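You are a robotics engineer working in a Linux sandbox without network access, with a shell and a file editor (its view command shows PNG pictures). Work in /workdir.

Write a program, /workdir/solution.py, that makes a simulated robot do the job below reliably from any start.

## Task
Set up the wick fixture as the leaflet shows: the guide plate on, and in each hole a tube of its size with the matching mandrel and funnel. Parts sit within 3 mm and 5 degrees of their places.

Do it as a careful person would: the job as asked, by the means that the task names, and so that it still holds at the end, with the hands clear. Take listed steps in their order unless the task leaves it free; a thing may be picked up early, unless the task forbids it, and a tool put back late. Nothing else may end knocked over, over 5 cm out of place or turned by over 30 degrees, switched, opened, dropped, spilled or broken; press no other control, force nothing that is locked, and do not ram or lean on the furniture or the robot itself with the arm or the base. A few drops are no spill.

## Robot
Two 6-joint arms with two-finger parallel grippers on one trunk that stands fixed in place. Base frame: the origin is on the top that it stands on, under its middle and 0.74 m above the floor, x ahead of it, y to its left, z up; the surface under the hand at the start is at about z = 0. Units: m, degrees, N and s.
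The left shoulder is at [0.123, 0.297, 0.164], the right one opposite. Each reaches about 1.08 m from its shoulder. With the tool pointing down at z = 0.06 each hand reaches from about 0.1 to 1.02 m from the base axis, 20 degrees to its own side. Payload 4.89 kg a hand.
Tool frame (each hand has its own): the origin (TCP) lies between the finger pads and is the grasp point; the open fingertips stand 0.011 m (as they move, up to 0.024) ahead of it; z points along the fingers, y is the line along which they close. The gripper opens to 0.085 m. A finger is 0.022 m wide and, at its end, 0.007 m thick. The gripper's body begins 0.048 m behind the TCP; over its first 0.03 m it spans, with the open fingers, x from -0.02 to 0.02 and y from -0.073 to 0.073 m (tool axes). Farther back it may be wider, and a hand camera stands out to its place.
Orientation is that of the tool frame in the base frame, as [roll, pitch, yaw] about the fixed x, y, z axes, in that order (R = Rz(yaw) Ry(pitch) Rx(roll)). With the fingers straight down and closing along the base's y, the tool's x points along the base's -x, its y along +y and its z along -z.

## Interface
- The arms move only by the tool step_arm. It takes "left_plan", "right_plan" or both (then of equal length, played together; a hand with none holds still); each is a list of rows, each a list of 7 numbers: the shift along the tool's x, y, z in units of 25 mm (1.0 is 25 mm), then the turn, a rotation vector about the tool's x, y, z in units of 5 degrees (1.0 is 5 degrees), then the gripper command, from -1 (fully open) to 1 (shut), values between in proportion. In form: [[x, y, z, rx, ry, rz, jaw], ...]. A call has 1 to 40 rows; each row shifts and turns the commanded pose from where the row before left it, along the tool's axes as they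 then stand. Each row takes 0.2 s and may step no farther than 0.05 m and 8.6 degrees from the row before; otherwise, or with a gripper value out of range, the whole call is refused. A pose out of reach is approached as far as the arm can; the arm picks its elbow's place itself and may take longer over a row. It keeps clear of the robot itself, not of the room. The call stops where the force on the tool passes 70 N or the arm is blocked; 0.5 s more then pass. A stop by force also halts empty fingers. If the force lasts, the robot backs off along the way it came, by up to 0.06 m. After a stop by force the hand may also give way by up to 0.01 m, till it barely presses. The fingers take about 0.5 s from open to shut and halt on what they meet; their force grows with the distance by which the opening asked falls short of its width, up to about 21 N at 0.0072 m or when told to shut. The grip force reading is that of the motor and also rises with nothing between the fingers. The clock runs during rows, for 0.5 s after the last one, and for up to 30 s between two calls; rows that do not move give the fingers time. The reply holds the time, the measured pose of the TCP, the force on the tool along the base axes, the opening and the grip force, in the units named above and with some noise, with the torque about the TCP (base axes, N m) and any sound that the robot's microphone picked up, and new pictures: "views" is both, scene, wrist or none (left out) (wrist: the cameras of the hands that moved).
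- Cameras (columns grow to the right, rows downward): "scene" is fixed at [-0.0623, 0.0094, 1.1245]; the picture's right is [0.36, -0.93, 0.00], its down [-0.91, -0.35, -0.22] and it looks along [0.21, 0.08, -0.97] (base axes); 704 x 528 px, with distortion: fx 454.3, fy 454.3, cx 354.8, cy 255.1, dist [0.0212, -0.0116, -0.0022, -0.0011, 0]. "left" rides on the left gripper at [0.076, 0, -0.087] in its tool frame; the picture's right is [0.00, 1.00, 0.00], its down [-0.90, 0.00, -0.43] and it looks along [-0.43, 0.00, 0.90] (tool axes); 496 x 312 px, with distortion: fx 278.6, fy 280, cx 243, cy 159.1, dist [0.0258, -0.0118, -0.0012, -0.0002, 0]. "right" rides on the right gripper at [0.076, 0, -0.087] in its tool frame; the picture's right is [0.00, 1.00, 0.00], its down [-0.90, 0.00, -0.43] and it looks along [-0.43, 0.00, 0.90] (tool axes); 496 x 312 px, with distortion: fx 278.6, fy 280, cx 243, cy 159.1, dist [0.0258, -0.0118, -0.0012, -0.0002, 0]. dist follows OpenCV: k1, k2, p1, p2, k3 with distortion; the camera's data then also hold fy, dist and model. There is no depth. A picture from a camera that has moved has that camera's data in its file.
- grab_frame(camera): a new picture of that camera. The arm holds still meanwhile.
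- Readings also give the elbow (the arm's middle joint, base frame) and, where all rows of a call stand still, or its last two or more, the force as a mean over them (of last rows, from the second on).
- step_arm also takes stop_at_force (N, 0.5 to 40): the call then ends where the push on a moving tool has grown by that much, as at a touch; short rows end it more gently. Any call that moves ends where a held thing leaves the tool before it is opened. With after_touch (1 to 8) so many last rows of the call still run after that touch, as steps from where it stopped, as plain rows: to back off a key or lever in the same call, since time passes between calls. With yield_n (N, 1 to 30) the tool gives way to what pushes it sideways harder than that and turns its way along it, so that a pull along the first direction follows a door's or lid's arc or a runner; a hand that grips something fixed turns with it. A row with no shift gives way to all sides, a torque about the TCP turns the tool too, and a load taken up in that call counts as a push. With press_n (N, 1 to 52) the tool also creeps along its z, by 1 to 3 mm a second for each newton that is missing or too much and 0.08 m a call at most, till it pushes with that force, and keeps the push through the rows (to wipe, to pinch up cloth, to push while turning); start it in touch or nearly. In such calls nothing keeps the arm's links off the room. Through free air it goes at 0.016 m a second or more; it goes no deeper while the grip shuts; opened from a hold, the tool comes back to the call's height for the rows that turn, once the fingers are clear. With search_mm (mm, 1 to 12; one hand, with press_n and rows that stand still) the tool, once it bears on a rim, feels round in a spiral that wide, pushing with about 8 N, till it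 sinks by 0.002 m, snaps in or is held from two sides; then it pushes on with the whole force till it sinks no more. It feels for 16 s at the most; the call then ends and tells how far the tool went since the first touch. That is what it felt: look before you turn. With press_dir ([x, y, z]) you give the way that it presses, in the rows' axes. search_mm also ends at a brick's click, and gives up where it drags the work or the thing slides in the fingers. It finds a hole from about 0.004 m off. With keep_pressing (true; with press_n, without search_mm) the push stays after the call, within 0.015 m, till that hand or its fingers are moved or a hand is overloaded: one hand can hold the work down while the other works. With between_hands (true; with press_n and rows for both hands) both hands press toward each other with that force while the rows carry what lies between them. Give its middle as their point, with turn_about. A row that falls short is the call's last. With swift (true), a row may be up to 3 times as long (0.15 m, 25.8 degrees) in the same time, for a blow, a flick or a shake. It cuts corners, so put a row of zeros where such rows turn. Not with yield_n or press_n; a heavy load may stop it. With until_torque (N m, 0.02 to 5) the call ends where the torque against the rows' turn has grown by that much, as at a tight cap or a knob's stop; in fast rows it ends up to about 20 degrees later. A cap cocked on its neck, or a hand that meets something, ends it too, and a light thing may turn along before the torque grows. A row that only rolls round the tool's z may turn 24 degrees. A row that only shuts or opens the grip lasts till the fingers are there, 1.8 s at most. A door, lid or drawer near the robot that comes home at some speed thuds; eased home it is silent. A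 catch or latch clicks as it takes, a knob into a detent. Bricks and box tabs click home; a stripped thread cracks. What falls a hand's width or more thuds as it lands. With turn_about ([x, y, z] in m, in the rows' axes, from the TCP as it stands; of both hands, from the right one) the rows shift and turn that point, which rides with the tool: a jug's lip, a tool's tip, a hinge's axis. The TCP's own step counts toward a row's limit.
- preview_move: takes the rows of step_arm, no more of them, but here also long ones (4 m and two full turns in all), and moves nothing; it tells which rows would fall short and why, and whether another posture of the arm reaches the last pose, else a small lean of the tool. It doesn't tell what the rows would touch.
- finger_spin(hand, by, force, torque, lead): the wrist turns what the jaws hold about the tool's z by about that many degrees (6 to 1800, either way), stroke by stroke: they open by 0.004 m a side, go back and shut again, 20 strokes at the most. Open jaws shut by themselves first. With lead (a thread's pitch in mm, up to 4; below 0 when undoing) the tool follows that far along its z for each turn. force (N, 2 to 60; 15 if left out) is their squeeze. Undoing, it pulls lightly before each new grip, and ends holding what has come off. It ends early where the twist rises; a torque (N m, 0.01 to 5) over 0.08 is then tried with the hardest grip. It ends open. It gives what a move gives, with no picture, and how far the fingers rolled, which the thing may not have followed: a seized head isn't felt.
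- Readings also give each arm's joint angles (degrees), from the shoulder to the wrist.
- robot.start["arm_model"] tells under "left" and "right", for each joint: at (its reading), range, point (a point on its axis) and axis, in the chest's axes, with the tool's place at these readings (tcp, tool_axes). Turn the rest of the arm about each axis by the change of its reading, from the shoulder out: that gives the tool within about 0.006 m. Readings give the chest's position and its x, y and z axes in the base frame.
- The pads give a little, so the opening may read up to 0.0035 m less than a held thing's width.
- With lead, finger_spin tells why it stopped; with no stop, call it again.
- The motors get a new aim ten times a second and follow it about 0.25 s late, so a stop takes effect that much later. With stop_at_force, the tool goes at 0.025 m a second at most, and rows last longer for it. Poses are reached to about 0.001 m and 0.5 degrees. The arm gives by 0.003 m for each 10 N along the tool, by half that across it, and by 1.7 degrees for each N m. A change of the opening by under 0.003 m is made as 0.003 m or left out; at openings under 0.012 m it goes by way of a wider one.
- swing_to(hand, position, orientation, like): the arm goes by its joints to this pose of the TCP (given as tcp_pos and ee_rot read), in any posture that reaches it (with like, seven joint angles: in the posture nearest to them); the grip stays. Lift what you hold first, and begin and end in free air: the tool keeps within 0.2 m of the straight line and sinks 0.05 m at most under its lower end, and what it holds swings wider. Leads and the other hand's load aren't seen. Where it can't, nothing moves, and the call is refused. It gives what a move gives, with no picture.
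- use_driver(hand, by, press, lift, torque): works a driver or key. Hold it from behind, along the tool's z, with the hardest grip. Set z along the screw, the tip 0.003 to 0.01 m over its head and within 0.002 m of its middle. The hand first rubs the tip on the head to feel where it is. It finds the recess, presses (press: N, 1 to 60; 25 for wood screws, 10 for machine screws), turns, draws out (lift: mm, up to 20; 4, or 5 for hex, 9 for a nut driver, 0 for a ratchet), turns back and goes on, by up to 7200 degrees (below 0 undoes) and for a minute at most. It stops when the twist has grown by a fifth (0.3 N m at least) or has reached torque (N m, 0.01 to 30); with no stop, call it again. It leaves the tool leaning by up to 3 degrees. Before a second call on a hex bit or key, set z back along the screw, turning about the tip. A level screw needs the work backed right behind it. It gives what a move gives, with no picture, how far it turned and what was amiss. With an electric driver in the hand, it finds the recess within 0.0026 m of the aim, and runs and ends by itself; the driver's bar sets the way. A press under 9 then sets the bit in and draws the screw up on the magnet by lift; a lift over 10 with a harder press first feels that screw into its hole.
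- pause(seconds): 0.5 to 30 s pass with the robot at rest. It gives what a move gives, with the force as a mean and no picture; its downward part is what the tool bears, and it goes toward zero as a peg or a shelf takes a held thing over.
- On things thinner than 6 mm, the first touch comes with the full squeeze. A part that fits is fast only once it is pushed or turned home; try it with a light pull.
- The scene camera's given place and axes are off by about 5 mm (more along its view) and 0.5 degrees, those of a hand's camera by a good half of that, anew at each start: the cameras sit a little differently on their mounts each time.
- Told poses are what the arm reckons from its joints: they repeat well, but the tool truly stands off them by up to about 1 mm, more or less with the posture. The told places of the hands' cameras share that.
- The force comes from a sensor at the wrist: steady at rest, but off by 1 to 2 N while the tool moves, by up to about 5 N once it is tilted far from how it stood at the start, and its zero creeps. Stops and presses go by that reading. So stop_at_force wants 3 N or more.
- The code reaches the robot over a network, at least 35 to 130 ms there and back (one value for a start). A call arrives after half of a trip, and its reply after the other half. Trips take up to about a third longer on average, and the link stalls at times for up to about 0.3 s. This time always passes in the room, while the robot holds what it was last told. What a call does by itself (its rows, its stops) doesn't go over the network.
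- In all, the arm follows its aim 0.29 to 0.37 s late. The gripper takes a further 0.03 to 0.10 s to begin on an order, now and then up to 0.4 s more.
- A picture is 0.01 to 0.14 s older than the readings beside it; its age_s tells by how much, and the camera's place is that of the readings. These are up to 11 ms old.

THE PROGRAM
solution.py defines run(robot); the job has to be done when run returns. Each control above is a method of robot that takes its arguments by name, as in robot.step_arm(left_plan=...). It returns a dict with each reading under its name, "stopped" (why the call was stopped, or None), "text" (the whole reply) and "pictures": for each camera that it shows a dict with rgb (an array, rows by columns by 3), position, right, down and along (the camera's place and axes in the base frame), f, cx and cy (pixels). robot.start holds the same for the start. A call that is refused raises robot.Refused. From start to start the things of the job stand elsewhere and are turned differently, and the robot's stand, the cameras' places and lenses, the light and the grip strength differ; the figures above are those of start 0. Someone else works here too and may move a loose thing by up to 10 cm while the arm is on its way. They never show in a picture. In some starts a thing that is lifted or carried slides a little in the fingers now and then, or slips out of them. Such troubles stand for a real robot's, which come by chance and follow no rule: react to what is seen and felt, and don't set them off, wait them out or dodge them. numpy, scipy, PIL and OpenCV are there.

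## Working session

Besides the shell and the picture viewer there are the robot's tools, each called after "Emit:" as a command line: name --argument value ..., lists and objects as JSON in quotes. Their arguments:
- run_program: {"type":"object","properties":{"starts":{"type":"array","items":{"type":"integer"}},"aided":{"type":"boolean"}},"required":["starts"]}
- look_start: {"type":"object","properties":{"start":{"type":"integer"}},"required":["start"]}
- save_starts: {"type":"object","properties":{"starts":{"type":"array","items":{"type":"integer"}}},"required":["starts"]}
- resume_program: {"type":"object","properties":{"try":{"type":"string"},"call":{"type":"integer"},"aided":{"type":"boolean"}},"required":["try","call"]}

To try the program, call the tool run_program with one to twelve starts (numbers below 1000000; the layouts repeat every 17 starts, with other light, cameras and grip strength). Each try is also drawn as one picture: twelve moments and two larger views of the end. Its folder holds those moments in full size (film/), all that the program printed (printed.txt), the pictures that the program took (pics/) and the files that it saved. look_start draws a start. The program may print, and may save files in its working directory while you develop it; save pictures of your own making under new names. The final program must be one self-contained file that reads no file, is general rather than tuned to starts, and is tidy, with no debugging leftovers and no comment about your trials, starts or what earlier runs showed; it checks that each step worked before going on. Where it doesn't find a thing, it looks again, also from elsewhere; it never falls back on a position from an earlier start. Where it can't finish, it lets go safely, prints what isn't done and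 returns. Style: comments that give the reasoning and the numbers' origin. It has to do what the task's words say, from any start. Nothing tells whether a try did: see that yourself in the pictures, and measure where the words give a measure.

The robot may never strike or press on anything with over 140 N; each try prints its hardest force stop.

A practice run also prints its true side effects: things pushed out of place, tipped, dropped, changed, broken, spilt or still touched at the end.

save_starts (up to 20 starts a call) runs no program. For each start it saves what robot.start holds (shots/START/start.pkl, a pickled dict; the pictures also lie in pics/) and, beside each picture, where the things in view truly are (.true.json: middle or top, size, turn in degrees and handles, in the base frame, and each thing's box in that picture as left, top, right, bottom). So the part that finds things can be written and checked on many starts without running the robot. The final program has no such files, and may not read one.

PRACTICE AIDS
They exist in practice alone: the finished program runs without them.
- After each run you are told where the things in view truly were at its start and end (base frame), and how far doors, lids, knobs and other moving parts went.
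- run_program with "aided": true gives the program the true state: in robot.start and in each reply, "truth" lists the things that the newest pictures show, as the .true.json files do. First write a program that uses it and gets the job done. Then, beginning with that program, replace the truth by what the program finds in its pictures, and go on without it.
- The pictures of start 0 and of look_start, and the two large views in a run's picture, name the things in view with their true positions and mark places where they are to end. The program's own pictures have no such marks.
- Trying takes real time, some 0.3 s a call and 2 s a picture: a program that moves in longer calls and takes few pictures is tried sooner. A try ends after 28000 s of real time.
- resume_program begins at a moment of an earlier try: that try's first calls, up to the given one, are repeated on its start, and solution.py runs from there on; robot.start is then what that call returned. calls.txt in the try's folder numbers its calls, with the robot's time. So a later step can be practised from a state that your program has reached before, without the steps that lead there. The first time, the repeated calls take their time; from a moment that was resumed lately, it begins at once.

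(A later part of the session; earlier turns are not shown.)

View /workdir/tmp/m.png

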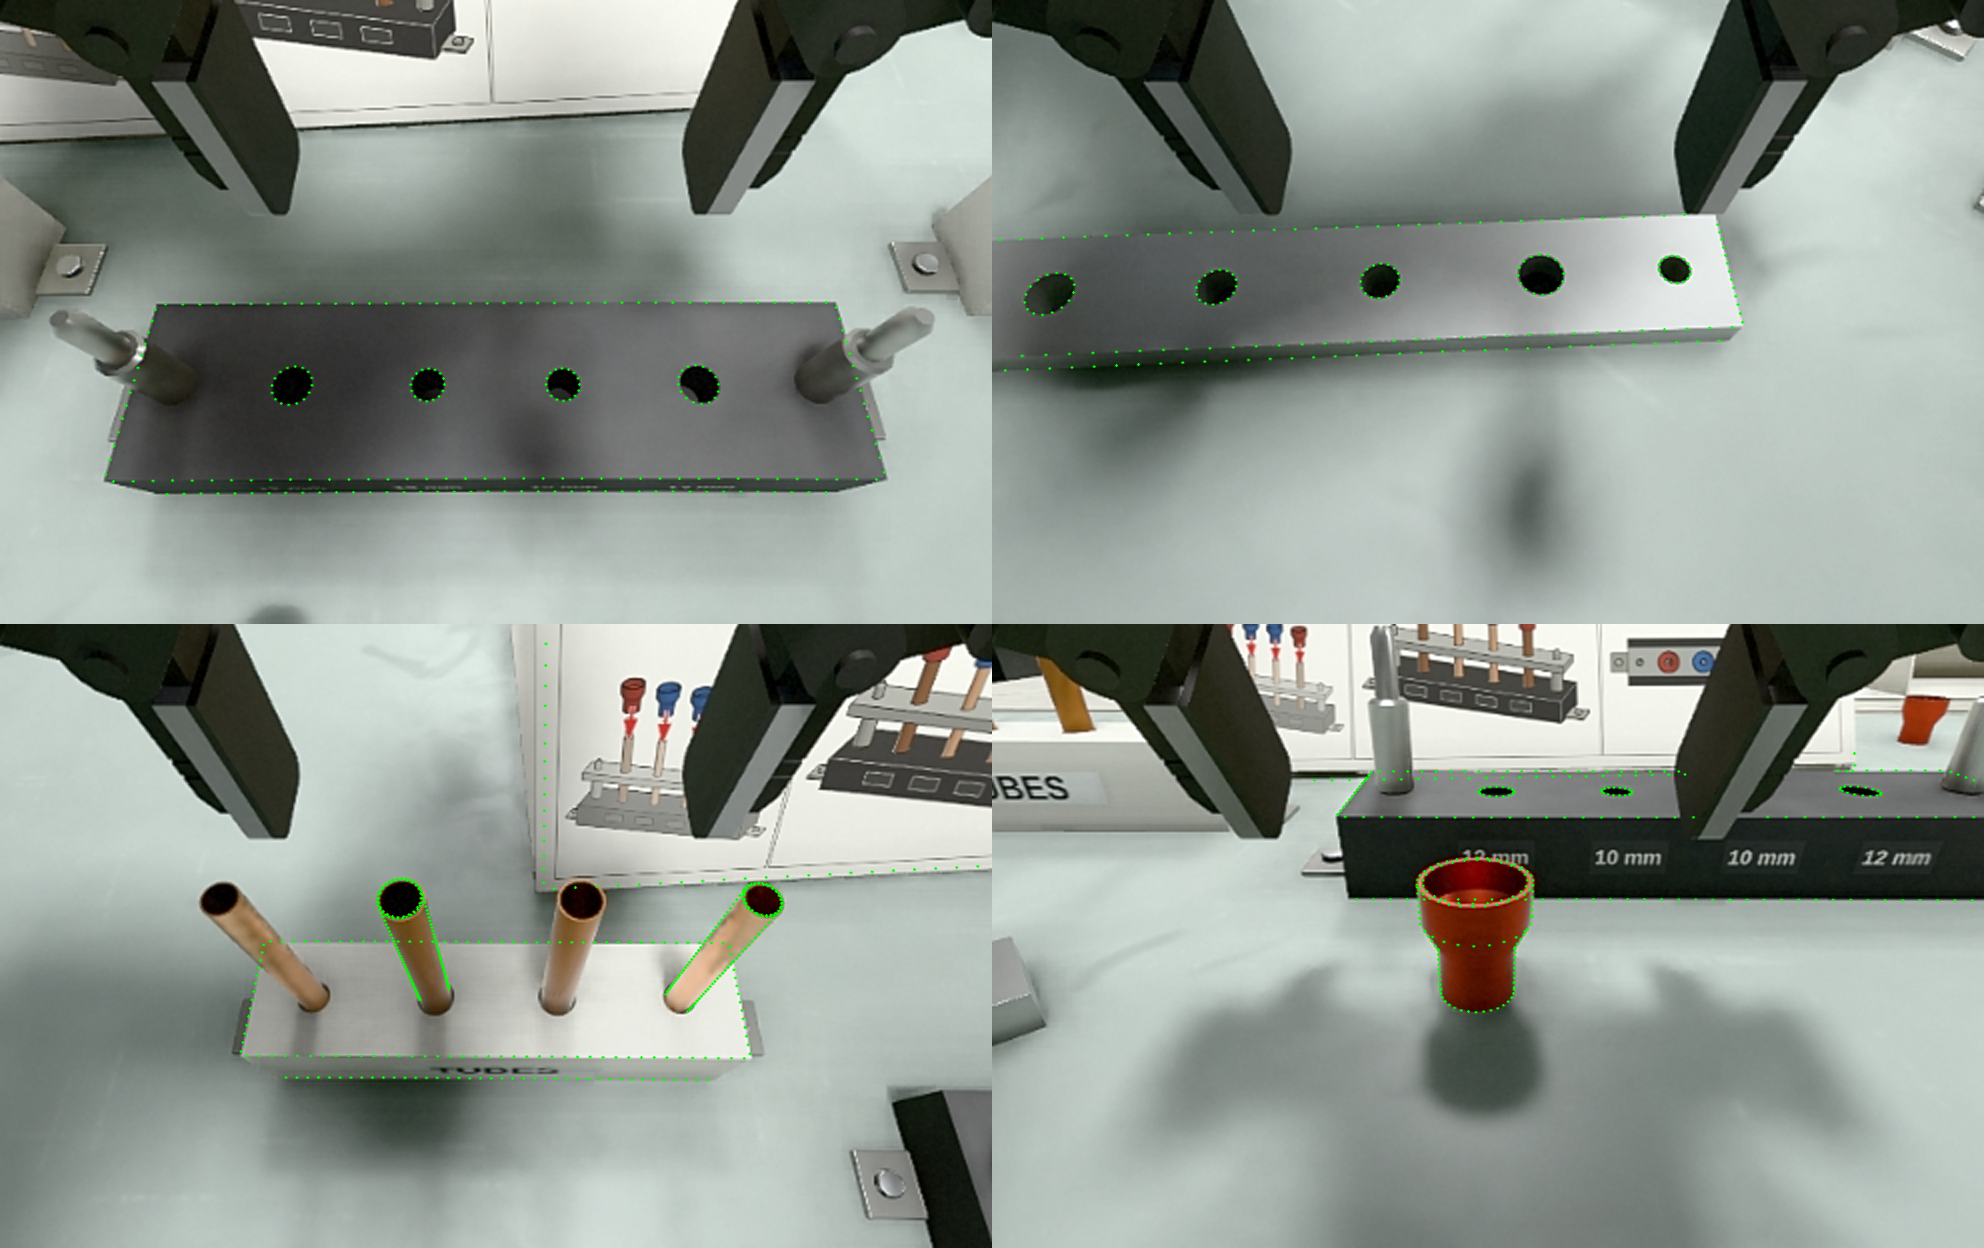

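```bash
cd /workdir/dev; ls -la; cat p1_model.py
```

```text
total 104
drwxr-xr-x 2 agent agent  4096 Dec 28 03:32 .
drwxr-xr-x 8 agent agent  4096 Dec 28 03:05 ..
-rw-r--r-- 1 agent agent  2104 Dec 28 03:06 base.py
-rw-r--r-- 1 agent agent   989 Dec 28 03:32 draw.py
-rw-r--r-- 1 agent agent  1457 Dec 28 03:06 ex1.py
-rw-r--r-- 1 agent agent  1454 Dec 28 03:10 ex2.py
-rw-r--r-- 1 agent agent  3747 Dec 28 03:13 ex3.py
-rw-r--r-- 1 agent agent  1472 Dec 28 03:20 ex4.py
-rw-r--r-- 1 agent agent  1521 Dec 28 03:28 ex5.py
-rw-r--r-- 1 agent agent  2448 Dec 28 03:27 feas.py
-rw-r--r-- 1 agent agent  3892 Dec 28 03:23 fitcol.py
-rw-r--r-- 1 agent agent  2191 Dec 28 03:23 fitcol2.py
-rw-r--r-- 1 agent agent  3008 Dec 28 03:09 geo.py
-rw-r--r-- 1 agent agent   681 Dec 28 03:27 layouts.py
-rw-r--r-- 1 agent agent  1014 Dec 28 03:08 mont.py
-rw-r--r-- 1 agent agent 12264 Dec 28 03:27 p1_model.py
-rw-r--r-- 1 agent agent 15783 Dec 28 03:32 p2_vision.py
-rw-r--r-- 1 agent agent  7276 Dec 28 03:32 p3_hand.py
-rw-r--r-- 1 agent agent  3109 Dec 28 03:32 t1.py
"""Set up the wick fixture in the leaflet's order: guide plate, tubes, mandrels, funnels.

Everything is found with the hand cameras: a survey from above gives rough places, and a
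model of each thing's edges is then fitted to close pictures, on the table, in the hand and in
its seat.  Lengths are in metres, angles in degrees, frames are 4 x 4 matrices in the base frame.
"""
import itertools
from dataclasses import dataclass, field

import cv2
import numpy as np
from scipy import fft, ndimage
from scipy.spatial.transform import Rotation

MM = 1e-3
UP = np.array([0.0, 0.0, 1.0])


class Setback(Exception):
    """A step did not work; it may be tried again after a new look."""


# ---------------------------------------------------------------------------------- frames

def frame(position=(0, 0, 0), yaw=0.0, pitch=0.0, roll=0.0):
    matrix = np.eye(4)
    matrix[:3, :3] = Rotation.from_euler("xyz", [roll, pitch, yaw], degrees=True).as_matrix()
    matrix[:3, 3] = position
    return matrix


def nudge(step):
    """The frame of a small step: three shifts, then a rotation vector in degrees."""
    matrix = np.eye(4)
    matrix[:3, :3] = Rotation.from_rotvec(step[3:6], degrees=True).as_matrix()
    matrix[:3, 3] = step[:3]
    return matrix


def shifted(pose, shift):
    moved = pose.copy()
    moved[:3, 3] += shift
    return moved


def apply(pose, points):
    return np.asarray(points, float) @ pose[:3, :3].T + pose[:3, 3]


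def unit(vectors):
    return vectors / np.maximum(np.linalg.norm(vectors, axis=-1, keepdims=True), 1e-12)


def heading(vector):
    return float(np.degrees(np.arctan2(vector[1], vector[0])))


def wrap(angle):
    return (angle + 180.0) % 360.0 - 180.0


def along_axis(origin, axis):
    """A frame at origin whose z is axis, reached from upright by the shortest turn."""
    axis = unit(np.asarray(axis, float))
    slope = np.degrees(np.arccos(np.clip(axis[2], -1, 1)))
    return frame(origin, heading(axis), slope) @ frame(yaw=-heading(axis))


def lean(pose):
    """The angle between a frame's z and the vertical."""
    return float(np.degrees(np.arccos(np.clip(pose[2, 2], -1, 1))))


inverse = np.linalg.inv
FINGERS_DOWN = frame(pitch=180.0)


def tool(position, yaw, pitch=0.0):
    """A tool pose whose jaws close level.

    At yaw 0 the camera is on the robot's side and looks ahead.  A positive pitch raises the
    camera over the fingers, a negative one lowers it beside them.
    """
    return frame(position, yaw, pitch) @ FINGERS_DOWN


def tools(coordinates):
    """Tool poses for rows of x, y, z, yaw, pitch, roll."""
    poses = np.tile(np.eye(4), (len(coordinates), 1, 1))
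    poses[:, :3, :3] = Rotation.from_euler("xyz", coordinates[:, :2:-1], degrees=True).as_matrix()
    poses[:, :3, 3] = coordinates[:, :3]
    return poses @ FINGERS_DOWN


def tool_angles(pose):
    """Yaw, pitch and roll of a tool pose, as tool() counts them."""
    return Rotation.from_matrix((pose @ FINGERS_DOWN)[:3, :3]).as_euler("xyz", degrees=True)[::-1]


# ------------------------------------------------------------------------------- the parts
# Sizes are the parts' own, triangulated from hand-camera pictures.  Bars have their x along
# their length and their origin in the middle of the top face.

SEATS = (-0.0675, -0.0225, 0.0225, 0.0675)      # 45 mm pitch, in the block and in both racks
SEAT_IS_WIDE = (True, False, False, True)       # the leaflet's and the block's 12, 10, 10, 12 mm
POSTS = (-0.105, 0.105)
BLOCK_SIZE = (0.240, 0.060, 0.030)
PLATE_SIZE = (0.240, 0.036, 0.010)
RACK_SIZE = (0.180, 0.045, 0.040)
PLATE_TOP = 0.072                               # plate lying on the posts' shoulders
PIN_TOP = 0.086
RACK_FLOOR = 0.005
SHEET_WIDTH, SHEET_HEIGHT, SHEET_LEAN, STAND_DEPTH = 0.420, 0.297, 28.0, 0.195


# ---------------------------------------------------------------------- solids and clearance

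@dataclass
class Solid:
    """A box whose upright edges are rounded by radius; with no length and width, a cylinder."""
    pose: np.ndarray
    half: tuple
    radius: float = 0.0


def bar_solid(pose, size):
    return Solid(pose @ frame((0, 0, -size[2] / 2)), tuple(np.array(size) / 2))


def cylinder(start, end, radius):
    start, end = np.asarray(start, float), np.asarray(end, float)
    return Solid(along_axis((start + end) / 2, end - start),
                 (0.0, 0.0, np.linalg.norm(end - start) / 2), radius)


def gap_to_solids(centres, radii, solids):
    """For each pose (first axis), the least gap between its balls and the solids."""
    gap = np.ones(len(centres))
    for solid in solids:
        local = np.abs((centres - solid.pose[:3, 3]) @ solid.pose[:3, :3]) - solid.half
        side = np.hypot(np.maximum(local[..., 0], 0), np.maximum(local[..., 1], 0)) - solid.radius
        distance = np.hypot(np.maximum(side, 0), np.maximum(local[..., 2], 0))
        gap = np.minimum(gap, (distance - radii).min(axis=1))
    return gap


def gap_to_links(centres, radii, start, end, radius):
    """The same for one capsule that moves with the pose."""
    span = (end - start)[:, None]
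    offset = centres - start[:, None]
    share = np.clip((offset * span).sum(-1) / (span * span).sum(-1), 0, 1)
    return (np.linalg.norm(offset - share[..., None] * span, axis=-1) - radii).min(axis=1) - radius


# The mast between the arms: foot, bracket and pole, as large as preview_move takes them.
MAST = [cylinder((0, 0, 0), (0, 0, 0.042), 0.051),
        cylinder((0, 0, 0), (0, 0, 0.090), 0.036),
        Solid(frame((-0.010, 0, 0.093)), (0.089, 0.036, 0.013)),
        cylinder((0.002, 0, 0.10), (-0.192, 0, 0.90), 0.017)]


def fingertip(opening):
    """How far the fingertips stand ahead of the TCP: 11 mm when open, 24 mm when shut."""
    return 0.024 - 0.013 * (max(opening - 0.010, 0.0) / 0.075) ** 2.3


def hand_balls(opening):
    """Rows of x, y, z, radius in the tool frame that fill the fingers, gripper and camera."""
    tip, half = fingertip(opening), opening / 2
    balls = []
    for side in (-1, 1):
        balls += [(x, side * (half + 0.004), tip - back, 0.0045)
                  for x in (-0.007, 0.0, 0.007) for back in (0.0045, 0.012)]
        balls += [(x, side * (half + 0.008), tip - 0.023, 0.008) for x in (-0.004, 0.004)]
        balls += [(0, side * (half + 0.011), tip - 0.038, 0.013),
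                  (0, side * (half + 0.015), tip - 0.055, 0.017),
                  (0, side * (0.038 + 0.35 * half), -0.060, 0.023),
                  (0, side * 0.045, -0.082, 0.023)]
    balls += [(0, 0, -0.070, 0.025), (0, 0, -0.100, 0.042), (0.050, 0, -0.112, 0.018),
              (0.083, -0.006, -0.103, 0.018), (0.083, 0.006, -0.103, 0.018)]
    return np.array(balls)


class Arm:
    """Where an arm's links are for given tool poses, elbow up as it stands at the start.

    The lengths are the distances between the joint axes in robot.start["arm_model"].
    """
    SHOULDER_HEIGHT, UPPER, FORE, WRIST, REACH_BACK = 0.164, 0.425, 0.392, 0.100, 0.242
    UPPER_ASIDE, FORE_ASIDE, TOOL_ASIDE = 0.138, 0.007, 0.134

    def __init__(self, base):
        self.base = np.array([base[0], base[1], 0.0])
        self.inward = np.sign(base[1])          # the two arms mirror each other

    def bearing(self, points):
        offset = np.atleast_2d(points)[:, :2] - self.base[:2]
        aside = np.clip(self.TOOL_ASIDE / np.linalg.norm(offset, axis=1), -1, 1)
        return np.arctan2(offset[:, 1], offset[:, 0]) + self.inward * np.arcsin(aside)

    def links(self, poses):
        """Capsules (start, end, radius) by name, and whether each pose is within the joints' range."""
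        pointing = poses[:, :3, 2]
        wrist = poses[:, :3, 3] - self.REACH_BACK * pointing
        bearing = self.bearing(wrist)
        ahead = np.stack([np.cos(bearing), np.sin(bearing), 0 * bearing], axis=1)
        aside = self.inward * np.cross(ahead, UP)
        wrist_axis = self.inward * unit(np.cross(aside, pointing))
        fore_end = wrist - self.WRIST * wrist_axis - self.TOOL_ASIDE * aside
        shoulder = self.base + self.SHOULDER_HEIGHT * UP + 0 * ahead
        out, up = ((fore_end - shoulder) * ahead).sum(1), (fore_end - shoulder)[:, 2]
        bend = np.arccos(np.clip((out ** 2 + up ** 2 - self.UPPER ** 2 - self.FORE ** 2)
                                 / (2 * self.UPPER * self.FORE), -1, 1))
        raise_ = np.arctan2(out, up) - np.arctan2(self.FORE * np.sin(bend),
                                                  self.UPPER + self.FORE * np.cos(bend))
        elbow = shoulder + self.UPPER * (np.sin(raise_)[:, None] * ahead + np.cos(raise_)[:, None] * UP)
        # Limits: a few degrees inside the joints' ranges, and away from the straight elbow
        # and the straight wrist, where small tool moves need large joint moves.
        roll_cosine = -(poses[:, :3, 0] * wrist_axis).sum(1)
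        within = ((np.linalg.norm((wrist - self.base)[:, :2], axis=1) > self.TOOL_ASIDE + 0.02)
                  & (bend > np.radians(15)) & (bend < np.radians(161))
                  & (raise_ > np.radians(-90)) & (np.abs(bearing) < np.radians(150))
                  & (np.abs((aside * pointing).sum(1)) < 0.91)
                  & (roll_cosine > np.cos(np.radians(170))))
        return {"base": (self.base + 0 * ahead, self.base + 0.183 * UP + 0 * ahead, 0.075),
                "shoulder": (shoulder, shoulder + 0.158 * aside, 0.062),
                "upper": (shoulder + self.UPPER_ASIDE * aside, elbow + self.UPPER_ASIDE * aside, 0.055),
                "elbow": (elbow, elbow + 0.147 * aside, 0.060),
                "fore": (elbow + self.FORE_ASIDE * aside, fore_end + self.FORE_ASIDE * aside, 0.045),
                "wrist 1": (fore_end - 0.013 * aside, fore_end + 0.127 * aside, 0.048),
                "wrist 2": (wrist - 0.110 * wrist_axis, wrist + 0.010 * wrist_axis, 0.043),
                "wrist 3": (wrist - 0.020 * pointing, wrist + 0.130 * pointing, 0.043)}, within

    def solids(self, pose, opening):
        """The arm as an obstacle for the other one."""
        links, _ = self.links(pose[None])
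        solids = []
        for start, end, radius in links.values():
            cap = radius * unit(end[0] - start[0])
            solids.append(cylinder(start[0] - cap, end[0] + cap, radius + 0.010))
        return solids + [Solid(pose @ frame((0.035, 0, -0.050)), (0.070, 0.035 + opening / 2, 0.075))]

    def gaps(self, poses, opening, room, robot, load=None):
        """For each pose, the gap to the room and the gap to the robot itself.

        load holds the balls of a held thing in the tool frame.  Out of reach counts as no gap.
        """
        links, within = self.links(poses)

        def balls_of(names):
            counts = [12 if name in ("upper", "fore") else 5 for name in names]
            centres = [np.linspace(links[name][0], links[name][1], count, axis=1)
                       for name, count in zip(names, counts)]
            return np.concatenate(centres, axis=1), np.repeat([links[name][2] for name in names], counts)

        carried = hand_balls(opening) if load is None else np.vstack([hand_balls(opening), load])
        centres = carried[:, :3] @ poses[:, :3, :3].transpose(0, 2, 1) + poses[:, None, :3, 3]
        wrist_centres, wrist_radii = balls_of(["wrist 1", "wrist 2", "wrist 3"])
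        end = np.concatenate([centres, wrist_centres], axis=1), np.r_[carried[:, 3], wrist_radii]
        arm_centres, arm_radii = balls_of(["shoulder", "upper", "elbow", "fore"])
        whole = np.concatenate([end[0], arm_centres], axis=1), np.r_[end[1], arm_radii]
        # The fingertips may go down to the table; the rest of the hand has to stay off it.
        above_table = (end[0][..., 2] - end[1] + np.where(end[1] < 0.01, 0.012, 0)).min(axis=1)
        room_gap = np.minimum(gap_to_solids(*whole, room), above_table)
        # The radii of these three include the margin that the robot keeps from itself.
        robot_gap = np.min([gap_to_links(*end, *links["base"][:2], 0.090),
                            gap_to_links(*end, *links["shoulder"][:2], 0.068),
                            gap_to_links(*end, *links["upper"][:2], 0.086),
                            gap_to_solids(*whole, robot)], axis=0)
        return room_gap, np.where(within, robot_gap, -1.0)
```

```bash
cd /workdir/dev; cat p2_vision.py
```

```text
# -------------------------------------------------------------------------- edge models

def line_edges(start, end, count):
    start, end = np.asarray(start, float), np.asarray(end, float)
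    shares = (np.arange(count)[:, None] + 0.5) / count
    return np.hstack([start + shares * (end - start), np.tile(unit(end - start), (count, 1))])


def circle_edges(centre, radius, count):
    angle = np.arange(count) * 2 * np.pi / count
    radial = np.stack([np.cos(angle), np.sin(angle), 0 * angle], axis=1)
    return np.hstack([centre + radius * radial, np.cross(UP, radial)])


@dataclass
class Bar:
    """A flat bar with holes (place along it, diameter).  Edges are rows of point and tangent."""
    size: tuple
    holes: tuple = ()

    def top_edges(self):
        length, width = self.size[0] / 2, self.size[1] / 2
        edges = [line_edges((-length, side * width, 0), (length, side * width, 0), 40) for side in (-1, 1)]
        edges += [line_edges((side * length, -width, 0), (side * length, width, 0), 14) for side in (-1, 1)]
        return np.vstack(edges + [circle_edges((place, 0, 0), bore / 2, 16) for place, bore in self.holes])

    def edges(self, eye):
        """What an eye at this place in the bar's frame sees: the top, and the foot of near sides."""
        top = self.top_edges()
        outward = np.isclose(np.abs(top[:, :2]), np.array(self.size[:2]) / 2) * np.sign(top[:, :2])
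        near = (outward * (eye[:2] - top[:, :2])).sum(1) > 0
        return np.vstack([top, top[near] - (0, 0, self.size[2], 0, 0, 0)])


@dataclass
class Turned:
    """A round part standing on its origin: a profile of (height, radius), and the bore at its top."""
    profile: tuple
    bore: float = 0.0
    shown_from: float = 0.0     # below this height it is inside a hole

    @property
    def length(self):
        return self.profile[-1][0]

    @property
    def radius(self):
        return max(radius for _, radius in self.profile)

    def radius_at(self, height):
        return np.interp(height, *np.transpose(self.profile), left=0, right=0)

    def sunk(self, depth):
        return Turned(self.profile, self.bore, depth)

    def edges(self, eye):
        edges = [circle_edges((0, 0, height), radius, 32) for height, radius in (self.profile[0], self.profile[-1])]
        if self.bore:
            edges.append(circle_edges((0, 0, self.length), self.bore, 24))
        distance, bearing = np.hypot(eye[0], eye[1]), np.arctan2(eye[1], eye[0])
        for (low, low_radius), (high, high_radius) in zip(self.profile, self.profile[1:]):
            # The outline of a cone is where its surface normal is square to the line of sight.
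            cosine = (low_radius + (high_radius - low_radius) / (high - low) * (eye[2] - low)) / max(distance, MM)
            if abs(cosine) < 1:
                for angle in bearing + np.arccos(cosine) * np.array([-1, 1]):
                    radial = np.array([np.cos(angle), np.sin(angle), 0])
                    edges.append(line_edges(low * UP + low_radius * radial, high * UP + high_radius * radial,
                                            int(np.clip((high - low) / (1.5 * MM), 1, 45))))
            edges.append(circle_edges((0, 0, low), low_radius, 24) if low_radius == self.radius else np.zeros((0, 6)))
        edges = np.vstack(edges)
        # Drop what the part itself hides, by stepping from each point toward the eye.
        sight = edges[:, None, :3] + unit(eye - edges[:, :3])[:, None] * np.geomspace(0.5, 40, 14)[:, None] * MM
        hidden = (np.hypot(sight[..., 0], sight[..., 1]) < self.radius_at(sight[..., 2]) - 0.1 * MM).any(axis=1)
        return edges[~hidden & (edges[:, 2] >= self.shown_from)]


class Sheet:
    """The leaflet's outline.  Its origin is the middle of its foot, and it leans back along x."""
    slope = frame(pitch=SHEET_LEAN)
    corners = apply(slope, [(0, side * SHEET_WIDTH / 2, height)
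                            for side, height in ((-1, 0), (1, 0), (1, SHEET_HEIGHT), (-1, SHEET_HEIGHT))]) + 2 * MM * UP

    def edges(self, _eye):
        return np.vstack([line_edges(self.corners[i - 1], self.corners[i], 40) for i in range(4)])


BLOCK = Bar(BLOCK_SIZE, tuple((seat, 0.0132 if wide else 0.0112) for seat, wide in zip(SEATS, SEAT_IS_WIDE)))
PLATE = Bar(PLATE_SIZE, BLOCK.holes + tuple((post, 0.0092) for post in POSTS))
RACK = Bar(RACK_SIZE)
SHEET = Sheet()
# By kind and by whether it is the wide one.
SHAPES = {
    ("tube", True): Turned(((0, 0.003), (0.012, 0.006), (0.110, 0.006)), 0.0052),
    ("tube", False): Turned(((0, 0.003), (0.012, 0.005), (0.110, 0.005)), 0.0042),
    ("mandrel", True): Turned(((0, 0.002), (0.005, 0.0043), (0.124, 0.0043), (0.125, 0.0033))),
    ("mandrel", False): Turned(((0, 0.0015), (0.005, 0.0033), (0.124, 0.0033), (0.125, 0.0023))),
    ("funnel", True): Turned(((0, 0.0097), (0.014, 0.0097), (0.021, 0.0138), (0.032, 0.0138)), 0.0124),
    ("funnel", False): Turned(((0, 0.0087), (0.014, 0.0087), (0.021, 0.0138), (0.032, 0.0138)), 0.0124),
}


# ----------------------------------------------------------------------------- pictures

def camera_frame(picture):
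    axes = np.column_stack([picture["right"], picture["down"], picture["along"]])
    matrix = frame(picture["position"])
    matrix[:3, :3] = Rotation.from_matrix(axes).as_matrix()
    return matrix


def edge_field(image, blur):
    """Edges as complex numbers: twice their direction, and a size that levels off toward 1.

    Doubling the angle makes dark-to-light and light-to-dark alike, which the metal parts need:
    they mirror the room and may be either.  Logarithms make shade and full light alike.
    """
    level = cv2.GaussianBlur(np.log(image + 12), (0, 0), blur)
    slope = (cv2.Sobel(level, cv2.CV_32F, 1, 0) + 1j * cv2.Sobel(level, cv2.CV_32F, 0, 1)) * blur / 8
    return ((slope ** 2).sum(-1) / ((np.abs(slope) ** 2).sum(-1) + 0.07 ** 2)).astype(np.complex64)


@dataclass
class Mount:
    """Where a camera sits on its tool as told, and the step from there to where it really is."""
    told: np.ndarray
    fix: np.ndarray = field(default_factory=lambda: np.eye(4))


class View:
    """A hand-camera picture with its lens and place, and what of it the robot itself hides."""

    def __init__(self, picture, mount, opening):
        self.image = picture["rgb"].astype(np.float32)
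        self.focal = np.array([picture["f"], picture.get("fy", picture["f"])])
        self.centre = np.array([picture["cx"], picture["cy"]])
        self.distortion = np.array(picture.get("dist", np.zeros(5)), float)
        self.told, self.mount = camera_frame(picture), mount
        self.tool = self.told @ inverse(mount.told)
        self.nearest = np.full(self.image.shape[:2], np.inf, np.float32)
        balls = hand_balls(opening)
        self.hide_balls(apply(self.tool, balls[:, :3]), balls[:, 3] + MM)
        self._fields = {}

    @property
    def camera(self):
        return self.told @ self.mount.fix

    def pixels(self, points):
        """Pixels of points in the camera's frame."""
        depth = np.maximum(points[..., 2], 0.01)
        # Far outside the picture the lens polynomial would fold back into it.
        x, y = np.clip(points[..., 0] / depth, -1.2, 1.2), np.clip(points[..., 1] / depth, -1.2, 1.2)
        k1, k2, p1, p2, k3 = self.distortion
        square = x * x + y * y
        radial = 1 + square * (k1 + square * (k2 + square * k3))
        return np.stack([x * radial + 2 * p1 * x * y + p2 * (square + 2 * x * x),
                         y * radial + 2 * p2 * x * y + p1 * (square + 2 * y * y)], axis=-1) * self.focal + self.centre

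    def hide_balls(self, centres, radii):
        centres = apply(inverse(self.camera), centres)
        ring = circle_edges((0, 0, 0), 1.0, 16)[:, :3]
        for centre, radius in zip(centres, radii):
            if centre[2] > radius + 0.01:
                self._hide(apply(along_axis(centre, centre), 1.05 * radius * ring), centre[2])

    def hide_solids(self, solids):
        for solid in solids:
            corners = np.array(list(itertools.product((-1, 1), repeat=3))) * solid.half
            rim = corners[:, None] + circle_edges((0, 0, 0), solid.radius, 8)[None, :, :3]
            points = apply(inverse(self.camera) @ solid.pose, rim.reshape(-1, 3))
            # Points along its chords stand in for corners that lie behind the camera.
            points = np.linspace(points, points[::-1], 9).reshape(-1, 3)
            points = points[points[:, 2] > 0.02]
            if len(points) > 2:
                self._hide(points, points[:, 2].min())

    def _hide(self, points, depth):
        patch = np.zeros(self.nearest.shape, np.uint8)
        cv2.fillConvexPoly(patch, cv2.convexHull(np.round(self.pixels(points)).astype(np.int32)), 1)
        np.minimum(self.nearest, depth, out=self.nearest, where=patch > 0)

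    def shows(self, points):
        """Pixels of points in the camera's frame, their array index, and which are in plain view."""
        pixels = self.pixels(points)
        rows, columns = self.nearest.shape
        inside = ((pixels >= 3) & (pixels <= (columns - 4, rows - 4))).all(-1) & (points[..., 2] > 0.02)
        index = np.round(pixels * inside[..., None]).astype(np.int32)
        index = index[..., 1], index[..., 0]
        return pixels, index, inside & (self.nearest[index] > points[..., 2] - 3 * MM)

    def trace(self, poses, edges):
        """Like shows(), with unit normals, for edges at one or many poses in the camera's frame."""
        turn = np.swapaxes(poses[..., :3, :3], -1, -2)
        points = edges[:, :3] @ turn + poses[..., None, :3, 3]
        pixels, index, shown = self.shows(points)
        tangents = unit(self.pixels(points + 0.1 * MM * edges[:, 3:] @ turn) - pixels)
        return pixels, index, shown, tangents[..., ::-1] * (1, -1)

    def field(self, blur):
        if blur not in self._fields:
            self._fields[blur] = edge_field(self.image, blur)
        return self._fields[blur]

    def find_edges(self, pixels, normals, reach):
        """For each pixel, the offset along its normal to the best edge near it, and its contrast (0 to 1)."""
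        offsets = np.arange(-np.ceil(reach) - 1.5, np.ceil(reach) + 1.6, 0.5)
        line = pixels[:, None] + offsets[:, None] * normals[:, None]
        across = normals[:, None, ::-1] * (1, -1)
        profile = np.mean([cv2.remap(self.image, (line + side * across).astype(np.float32), None, cv2.INTER_CUBIC,
                                     borderMode=cv2.BORDER_REPLICATE) for side in (-0.8, 0, 0.8)], axis=0)
        slope = np.linalg.norm(profile[:, 3:] - profile[:, :-3], axis=-1)
        level = (profile[:, 3:] + profile[:, :-3]).mean(-1)[:, 1:-1] / 2
        offsets = offsets[2:-2][:-1] + 0.25
        before, here, after = slope[:, :-2], slope[:, 1:-1], slope[:, 2:]
        contrast = here / (here + 0.12 * level + 5) * ((here >= before) & (here > after))
        best = np.argmax(contrast * np.exp(-0.5 * (offsets / reach) ** 2), axis=1)
        pick = np.arange(len(pixels)), best
        bend = np.minimum((before + after - 2 * here)[pick], -1e-6)
        return offsets[best] + np.clip(0.25 * (before - after)[pick] / bend, -0.25, 0.25), contrast[pick]


# ------------------------------------------------------------------ fitting models to pictures

def best_match(views, shape, poses, held=False, blur=1.5):
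    """Of many poses near one another, the one whose edges the pictures bear out best, and its score."""
    poses = np.asarray(poses)
    total, count = np.zeros(len(poses)), np.zeros(len(poses))
    for view in views:
        in_camera = inverse(view.camera) @ (view.tool @ poses if held else poses)
        edges = shape.edges(inverse(in_camera[len(poses) // 2])[:3, 3])
        _, index, shown, normals = view.trace(in_camera, edges)
        total += (shown * (view.field(blur)[index] * (normals[..., 0] - 1j * normals[..., 1]) ** 2).real).sum(1)
        count += shown.sum(1)
    scores = total / np.maximum(count, max(0.8 * count.max(), 30))
    return poses[scores.argmax()], float(scores.max())


def around(pose, pivot=None, **spans):
    """A grid of poses about one; spans are (half range, step) for x, y, z, yaw, pitch in pivot's frame."""
    pivot = pose if pivot is None else pivot
    axes = [np.arange(-round(span / step), round(span / step) + 1) * step
            for span, step in (spans.get(name, (0, 1)) for name in ("x", "y", "z", "yaw", "pitch", "roll"))]
    return pivot @ tools(np.array(list(itertools.product(*axes)))) @ FINGERS_DOWN @ inverse(pivot) @ pose


def align(views, shape, in_camera, spread, reaches):
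    """Adjust numbers till the shape's edges lie on the pictures' edges.

    in_camera(numbers, view) gives the shape's pose in that camera; spread is how far each number
    may be from zero.  Returns the numbers and the share of shown edge that was found within a pixel.
    """
    spread = np.asarray(spread, float)
    scaled = np.zeros(len(spread))
    for reach in reaches:
        found = []
        for view in views:
            pose = in_camera(scaled * spread, view)
            edges = shape.edges(inverse(pose)[:3, 3])
            pixels, _, shown, normals = view.trace(pose, edges)
            if shown.any():
                offsets, contrast = view.find_edges(pixels[shown], normals[shown], reach)
                found.append((view, edges[shown, :3], pixels[shown] + offsets[:, None] * normals[shown],
                              normals[shown], contrast))
        if sum(len(match[1]) for match in found) < 20:
            return scaled * spread, 0.0

        def misfit(numbers):
            return np.concatenate([((view.pixels(apply(in_camera(numbers * spread, view), points)) - target)
                                    * normals).sum(1) for view, points, target, normals, _ in found])

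        contrast = np.concatenate([match[4] for match in found])
        error = misfit(scaled)
        slopes = np.stack([(misfit(scaled + 0.01 * one) - error) / 0.01 for one in np.eye(len(spread))], axis=1)
        step = np.zeros(len(spread))
        for _ in range(8):
            # Edges count by their contrast, and fade out where they disagree with the rest.
            weight = contrast ** 2 / (1 + ((error + slopes @ step) / (0.5 * reach)) ** 2) ** 2
            step = -np.linalg.solve(slopes.T * weight @ slopes + np.eye(len(spread)),
                                    slopes.T * weight @ error + scaled)
        scaled += step
    return scaled * spread, float(np.mean((np.abs(misfit(scaled)) < 1.0) & (contrast > 0.4)))


def fit(views, shape, pose, spread, pivot=None, held=False, reaches=(4, 3, 2, 1.5, 1.5)):
    """Refine a pose (in the tool's frame if held); spread is in mm and degrees along pivot's axes."""
    pivot = pose if pivot is None else pivot
    rest = inverse(pivot) @ pose

    def in_camera(step, view):
        return inverse(view.mount.told @ view.mount.fix if held else view.camera) @ pivot @ nudge(step) @ rest

    step, support = align(views, shape, in_camera, np.multiply(spread, [MM] * 3 + [1] * 3), reaches)
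    return pivot @ nudge(step) @ rest, support


def calibrate(views, block):
    """Find from pictures of the block how one camera really sits, and where that arm finds the block."""
    mount = views[0].mount

    def in_camera(numbers, view):
        return inverse(view.told @ mount.fix @ nudge(numbers[6:])) @ block @ nudge(numbers[:6])

    # The block lies flat at a known height; the camera is told to 3 mm and 0.3 degrees.
    spread = [10 * MM, 10 * MM, 0.1 * MM, 0.02, 0.02, 3.0] + [3 * MM] * 3 + [0.4] * 3
    numbers, support = align(views, BLOCK, in_camera, spread, (9, 7, 5, 3, 2, 1.5, 1.5))
    mount.fix = mount.fix @ nudge(numbers[6:])
    return block @ nudge(numbers[:6]), support
```

```bash
cd /workdir/dev; cat p3_hand.py; cat base.py
```

```text
# ------------------------------------------------------------------------------ moving a hand

ROOM_MARGIN = 0.012     # on the way; the places of things are known to a few millimetres
ROBOT_MARGIN = 0.005    # the model of the robot's own limits is good to about 4 mm
FULLY_OPEN = 0.085


def between(start, end, stride, turn):
    """Even steps from one row of x, y, z, yaw, pitch, roll to another, without the first."""
    count = max(np.linalg.norm((end - start)[:3]) / stride, np.linalg.norm((end - start)[3:]) / turn, 1)
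    return np.linspace(start, end, int(np.ceil(count)) + 1)[1:]


class Hand:
    """One arm with its gripper and camera."""

    def __init__(self, robot, side):
        self.robot, self.side = robot, side
        self.arm = Arm(robot.start["arm_model"][side]["point"][0])
        self._read(robot.start)
        self.aim = self.pose.copy()     # the commanded pose, from which the next rows count
        self.mount = Mount(inverse(self.pose) @ camera_frame(robot.start["pictures"][side]))
        self.asked_opening = FULLY_OPEN

    def _read(self, reply):
        roll, pitch, yaw = reply[self.side + "_ee_rot"]
        self.pose = frame(reply[self.side + "_tcp_pos"], yaw, pitch, roll)
        self.opening = reply[self.side + "_gripper_width"]
        self.force = np.array(reply[self.side + "_wrist_force"])

    def _rows(self, poses):
        steps = inverse(np.concatenate([self.aim[None], poses[:-1]])) @ poses
        turns = Rotation.from_matrix(steps[:, :3, :3]).as_rotvec(degrees=True)
        jaw = np.full((len(poses), 1), 1 - 2 * self.asked_opening / FULLY_OPEN)
        return np.hstack([steps[:, :3, 3] / 0.025, turns / 5, jaw]).tolist()

    def _play(self, poses, **options):
        reply = self.robot.step_arm(**{self.side + "_plan": self._rows(poses)}, **options)
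        self._read(reply)
        self.aim = poses[-1].copy()
        return reply

    def coordinates(self, pose):
        """x, y, z, yaw, pitch, roll, with the yaw counted the way the last joint can turn."""
        yaw, pitch, roll = tool_angles(pose)
        bearing = np.degrees(self.arm.bearing(apply(pose, (0, 0, -Arm.REACH_BACK)))[0])
        return np.array([*pose[:3, 3], bearing + wrap(yaw - bearing), pitch, roll])

    def follow(self, corners, stride=0.045, preview=False):
        """Go through free air from corner to corner (rows of coordinates), stride metres a row."""
        rows, last = [], self.coordinates(self.aim)
        for corner in corners:
            # The arm lags 0.3 s, so a still row keeps it from cutting the corner and lets it settle.
            rows += [*between(last, corner, stride, 8.0), corner]
            last = corner
        poses = tools(np.array(rows))
        for first in range(0, len(poses), 40):
            part = poses[first:first + 40]
            if preview and "fall short" in self.robot.preview_move(**{self.side + "_plan": self._rows(part)})["text"]:
                raise Setback(f"the {self.side} arm cannot go that way")
            reply = self._play(part)
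            error = inverse(self.aim) @ self.pose
            if reply["stopped"] or np.linalg.norm(error[:3, 3]) > 6 * MM or lean(error) > 3:
                self.aim = self.pose.copy()
                raise Setback(f"the {self.side} arm was held up on its way")
        # Each move lands about 0.3 mm off, at random; a running mean tells where the command really is.
        self.aim = self.aim @ nudge(0.3 * np.r_[error[:3, 3], Rotation.from_matrix(error[:3, :3]).as_rotvec(degrees=True)])

    def line_to(self, pose, stride=0.03):
        start, end = self.coordinates(self.aim), self.coordinates(pose)
        end[3] = start[3] + wrap(end[3] - start[3])
        self.follow([end], stride)

    def feel(self, shift, force, stride=4 * MM):
        """Shift slowly till the push grows by force; tells whether the whole way was free."""
        start = self.aim
        count = int(np.clip(np.ceil(np.linalg.norm(shift) / stride), 1, 40))
        poses = np.array([shifted(start, np.multiply(shift, row / count)) for row in range(1, count + 1)])
        if not self._play(poses, stop_at_force=force)["stopped"]:
            return True
        way = unit(np.asarray(shift, float))
        self.aim = shifted(start, way * (way @ (self.pose - start)[:3, 3]))
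        return False

    def search(self, force, width):
        """Press straight down and feel round in a spiral till what is held sinks."""
        self._play(np.array([self.aim] * 2), press_n=force, search_mm=width / MM,
                   press_dir=(-self.aim[2, :3]).tolist())
        self.aim = self.pose.copy()

    def grip(self, opening):
        self.asked_opening = opening
        self._play(self.aim[None])

    def look(self):
        return View(self.robot.grab_frame(camera=self.side)["pictures"][self.side], self.mount, self.opening)


def route(start, goal, gaps):
    """Corners of a clear way between two rows of coordinates, or None.

    gaps(poses) gives the gaps to the room and to the robot.  Near its ends a way may be as tight
    as they are.  Plain ways are tried first; then trees are grown from both ends till they meet.
    """
    ends = np.array([start, goal])
    end_gaps = np.array(gaps(tools(ends)))
    margins = np.array([[ROOM_MARGIN], [ROBOT_MARGIN]])
    scale = np.array([1, 1, 1, 0.0015, 0.003, 0.003])       # metres that a degree counts for

    def clear(first, second):
        rows = between(first, second, 0.010, 3.0)
        from_ends = np.linalg.norm((rows[:, None] - ends) * scale, axis=-1)
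        needed = np.minimum(margins, (end_gaps[:, None] - 2 * MM + 0.1 * from_ends).min(-1))
        return bool((np.array(gaps(tools(rows))) > needed).all())

    def straighten(corners):
        way, here = [], 0
        while here < len(corners) - 1:
            here = next(there for there in range(len(corners) - 1, here, -1)
                        if there == here + 1 or clear(corners[here], corners[there]))
            way.append(corners[here])
        return way

    if clear(start, goal):
        return [goal]
    for height in max(start[2], goal[2]) + np.array([0.001, 0.03, 0.06, 0.10, 0.15, 0.22]):
        corners = [start, np.r_[start[:2], height, start[3:]], np.r_[goal[:2], height, goal[3:]], goal]
        if all(clear(*leg) for leg in zip(corners, corners[1:])):
            return straighten(corners)

    chance = np.random.default_rng(0)
    low = ends.min(0) - (0.12, 0.12, 0.0, 30, 0, 0)
    high = ends.max(0) + (0.20, 0.12, 0.20, 30, 0, 0)
    trees = [[start]], [[goal]]
    for attempt in range(500):
        own, other = trees[attempt % 2], trees[1 - attempt % 2]
        sample = chance.uniform(low, high)
        branch = min(own, key=lambda way: np.linalg.norm((way[-1] - sample) * scale))
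        step = sample - branch[-1]
        corner = branch[-1] + step * min(1.0, chance.uniform(0.03, 0.2) / np.linalg.norm(step * scale))
        if clear(branch[-1], corner):
            own.append(branch + [corner])
            meeting = min(other, key=lambda way: np.linalg.norm((way[-1] - corner) * scale))
            if clear(corner, meeting[-1]):
                corners = own[-1] + meeting[::-1]
                return straighten(corners[::-1] if attempt % 2 else corners)
    return None
import pickle, time, math
import numpy as np, cv2
from scipy.spatial.transform import Rotation as Rot

def down(yaw, pitch=0.0):
    """yaw 0 = start orientation; pitch>0 leans fingers toward the tool's -x (away from the camera)"""
    return (Rot.from_euler('z', yaw, degrees=True) * Rot.from_euler('xyz', [180, 0, 180], degrees=True) * Rot.from_euler('y', pitch, degrees=True)).as_matrix()

LOG=[]
class Arm:
    def __init__(s, robot, side):
        s.r=robot; s.side=side; s.jaw=-1.0; s.take(robot.start)
    def take(s, rep):
        s.rep=rep
        s.p=np.array(rep[s.side+'_tcp_pos'],float)
        s.R=Rot.from_euler('xyz',rep[s.side+'_ee_rot'],degrees=True).as_matrix()
        s.f=np.array(rep[s.side+'_wrist_force'],float)
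        s.w=rep[s.side+'_gripper_width']
    def rows(s, p, R=None, step=0.045, turn=8.0, p0=None, R0=None, jaw=None):
        p0=s.p if p0 is None else p0; R0=s.R if R0 is None else R0
        R=R0 if R is None else R
        jaw=s.jaw if jaw is None else jaw
        d=np.array(p)-p0; rv=Rot.from_matrix(R0.T@R).as_rotvec()
        n=max(1,int(math.ceil(max(np.linalg.norm(d)/step, np.degrees(np.linalg.norm(rv))/turn))))
        out=[]; Rc=R0.copy()
        for i in range(n):
            out.append([*(Rc.T@d/n/0.025), *(np.degrees(rv)/n/5), jaw]); Rc=Rc@Rot.from_rotvec(rv/n).as_matrix()
        return [[float(v) for v in r] for r in out]
    def play(s, rows, **kw):
        for i in range(0,len(rows),40):
            rep=s.r.step_arm(**{s.side+'_plan':rows[i:i+40]}, **kw); s.take(rep)
            if rep['stopped']: print('STOP',rep['stopped']); break
        return rep
    def go(s, p, R=None, step=0.045, **kw):
        rep=s.play(s.rows(p,R,step),**kw)
        return rep
    def grip(s, width, n=1):
        s.jaw=float(np.clip(1-2*width/0.085,-1,1)); return s.play([[0,0,0,0,0,0,s.jaw]]*n)
    def look(s, tag=''):
        rep=s.r.grab_frame(camera=s.side)
        LOG.append((tag,s.side,rep,s.rep)); return rep
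def dump(name='log.pkl'):
    pickle.dump(LOG,open(name,'wb'))
def truth(rep,name):
    return [t for t in rep['truth'] if t['name']==name]
```

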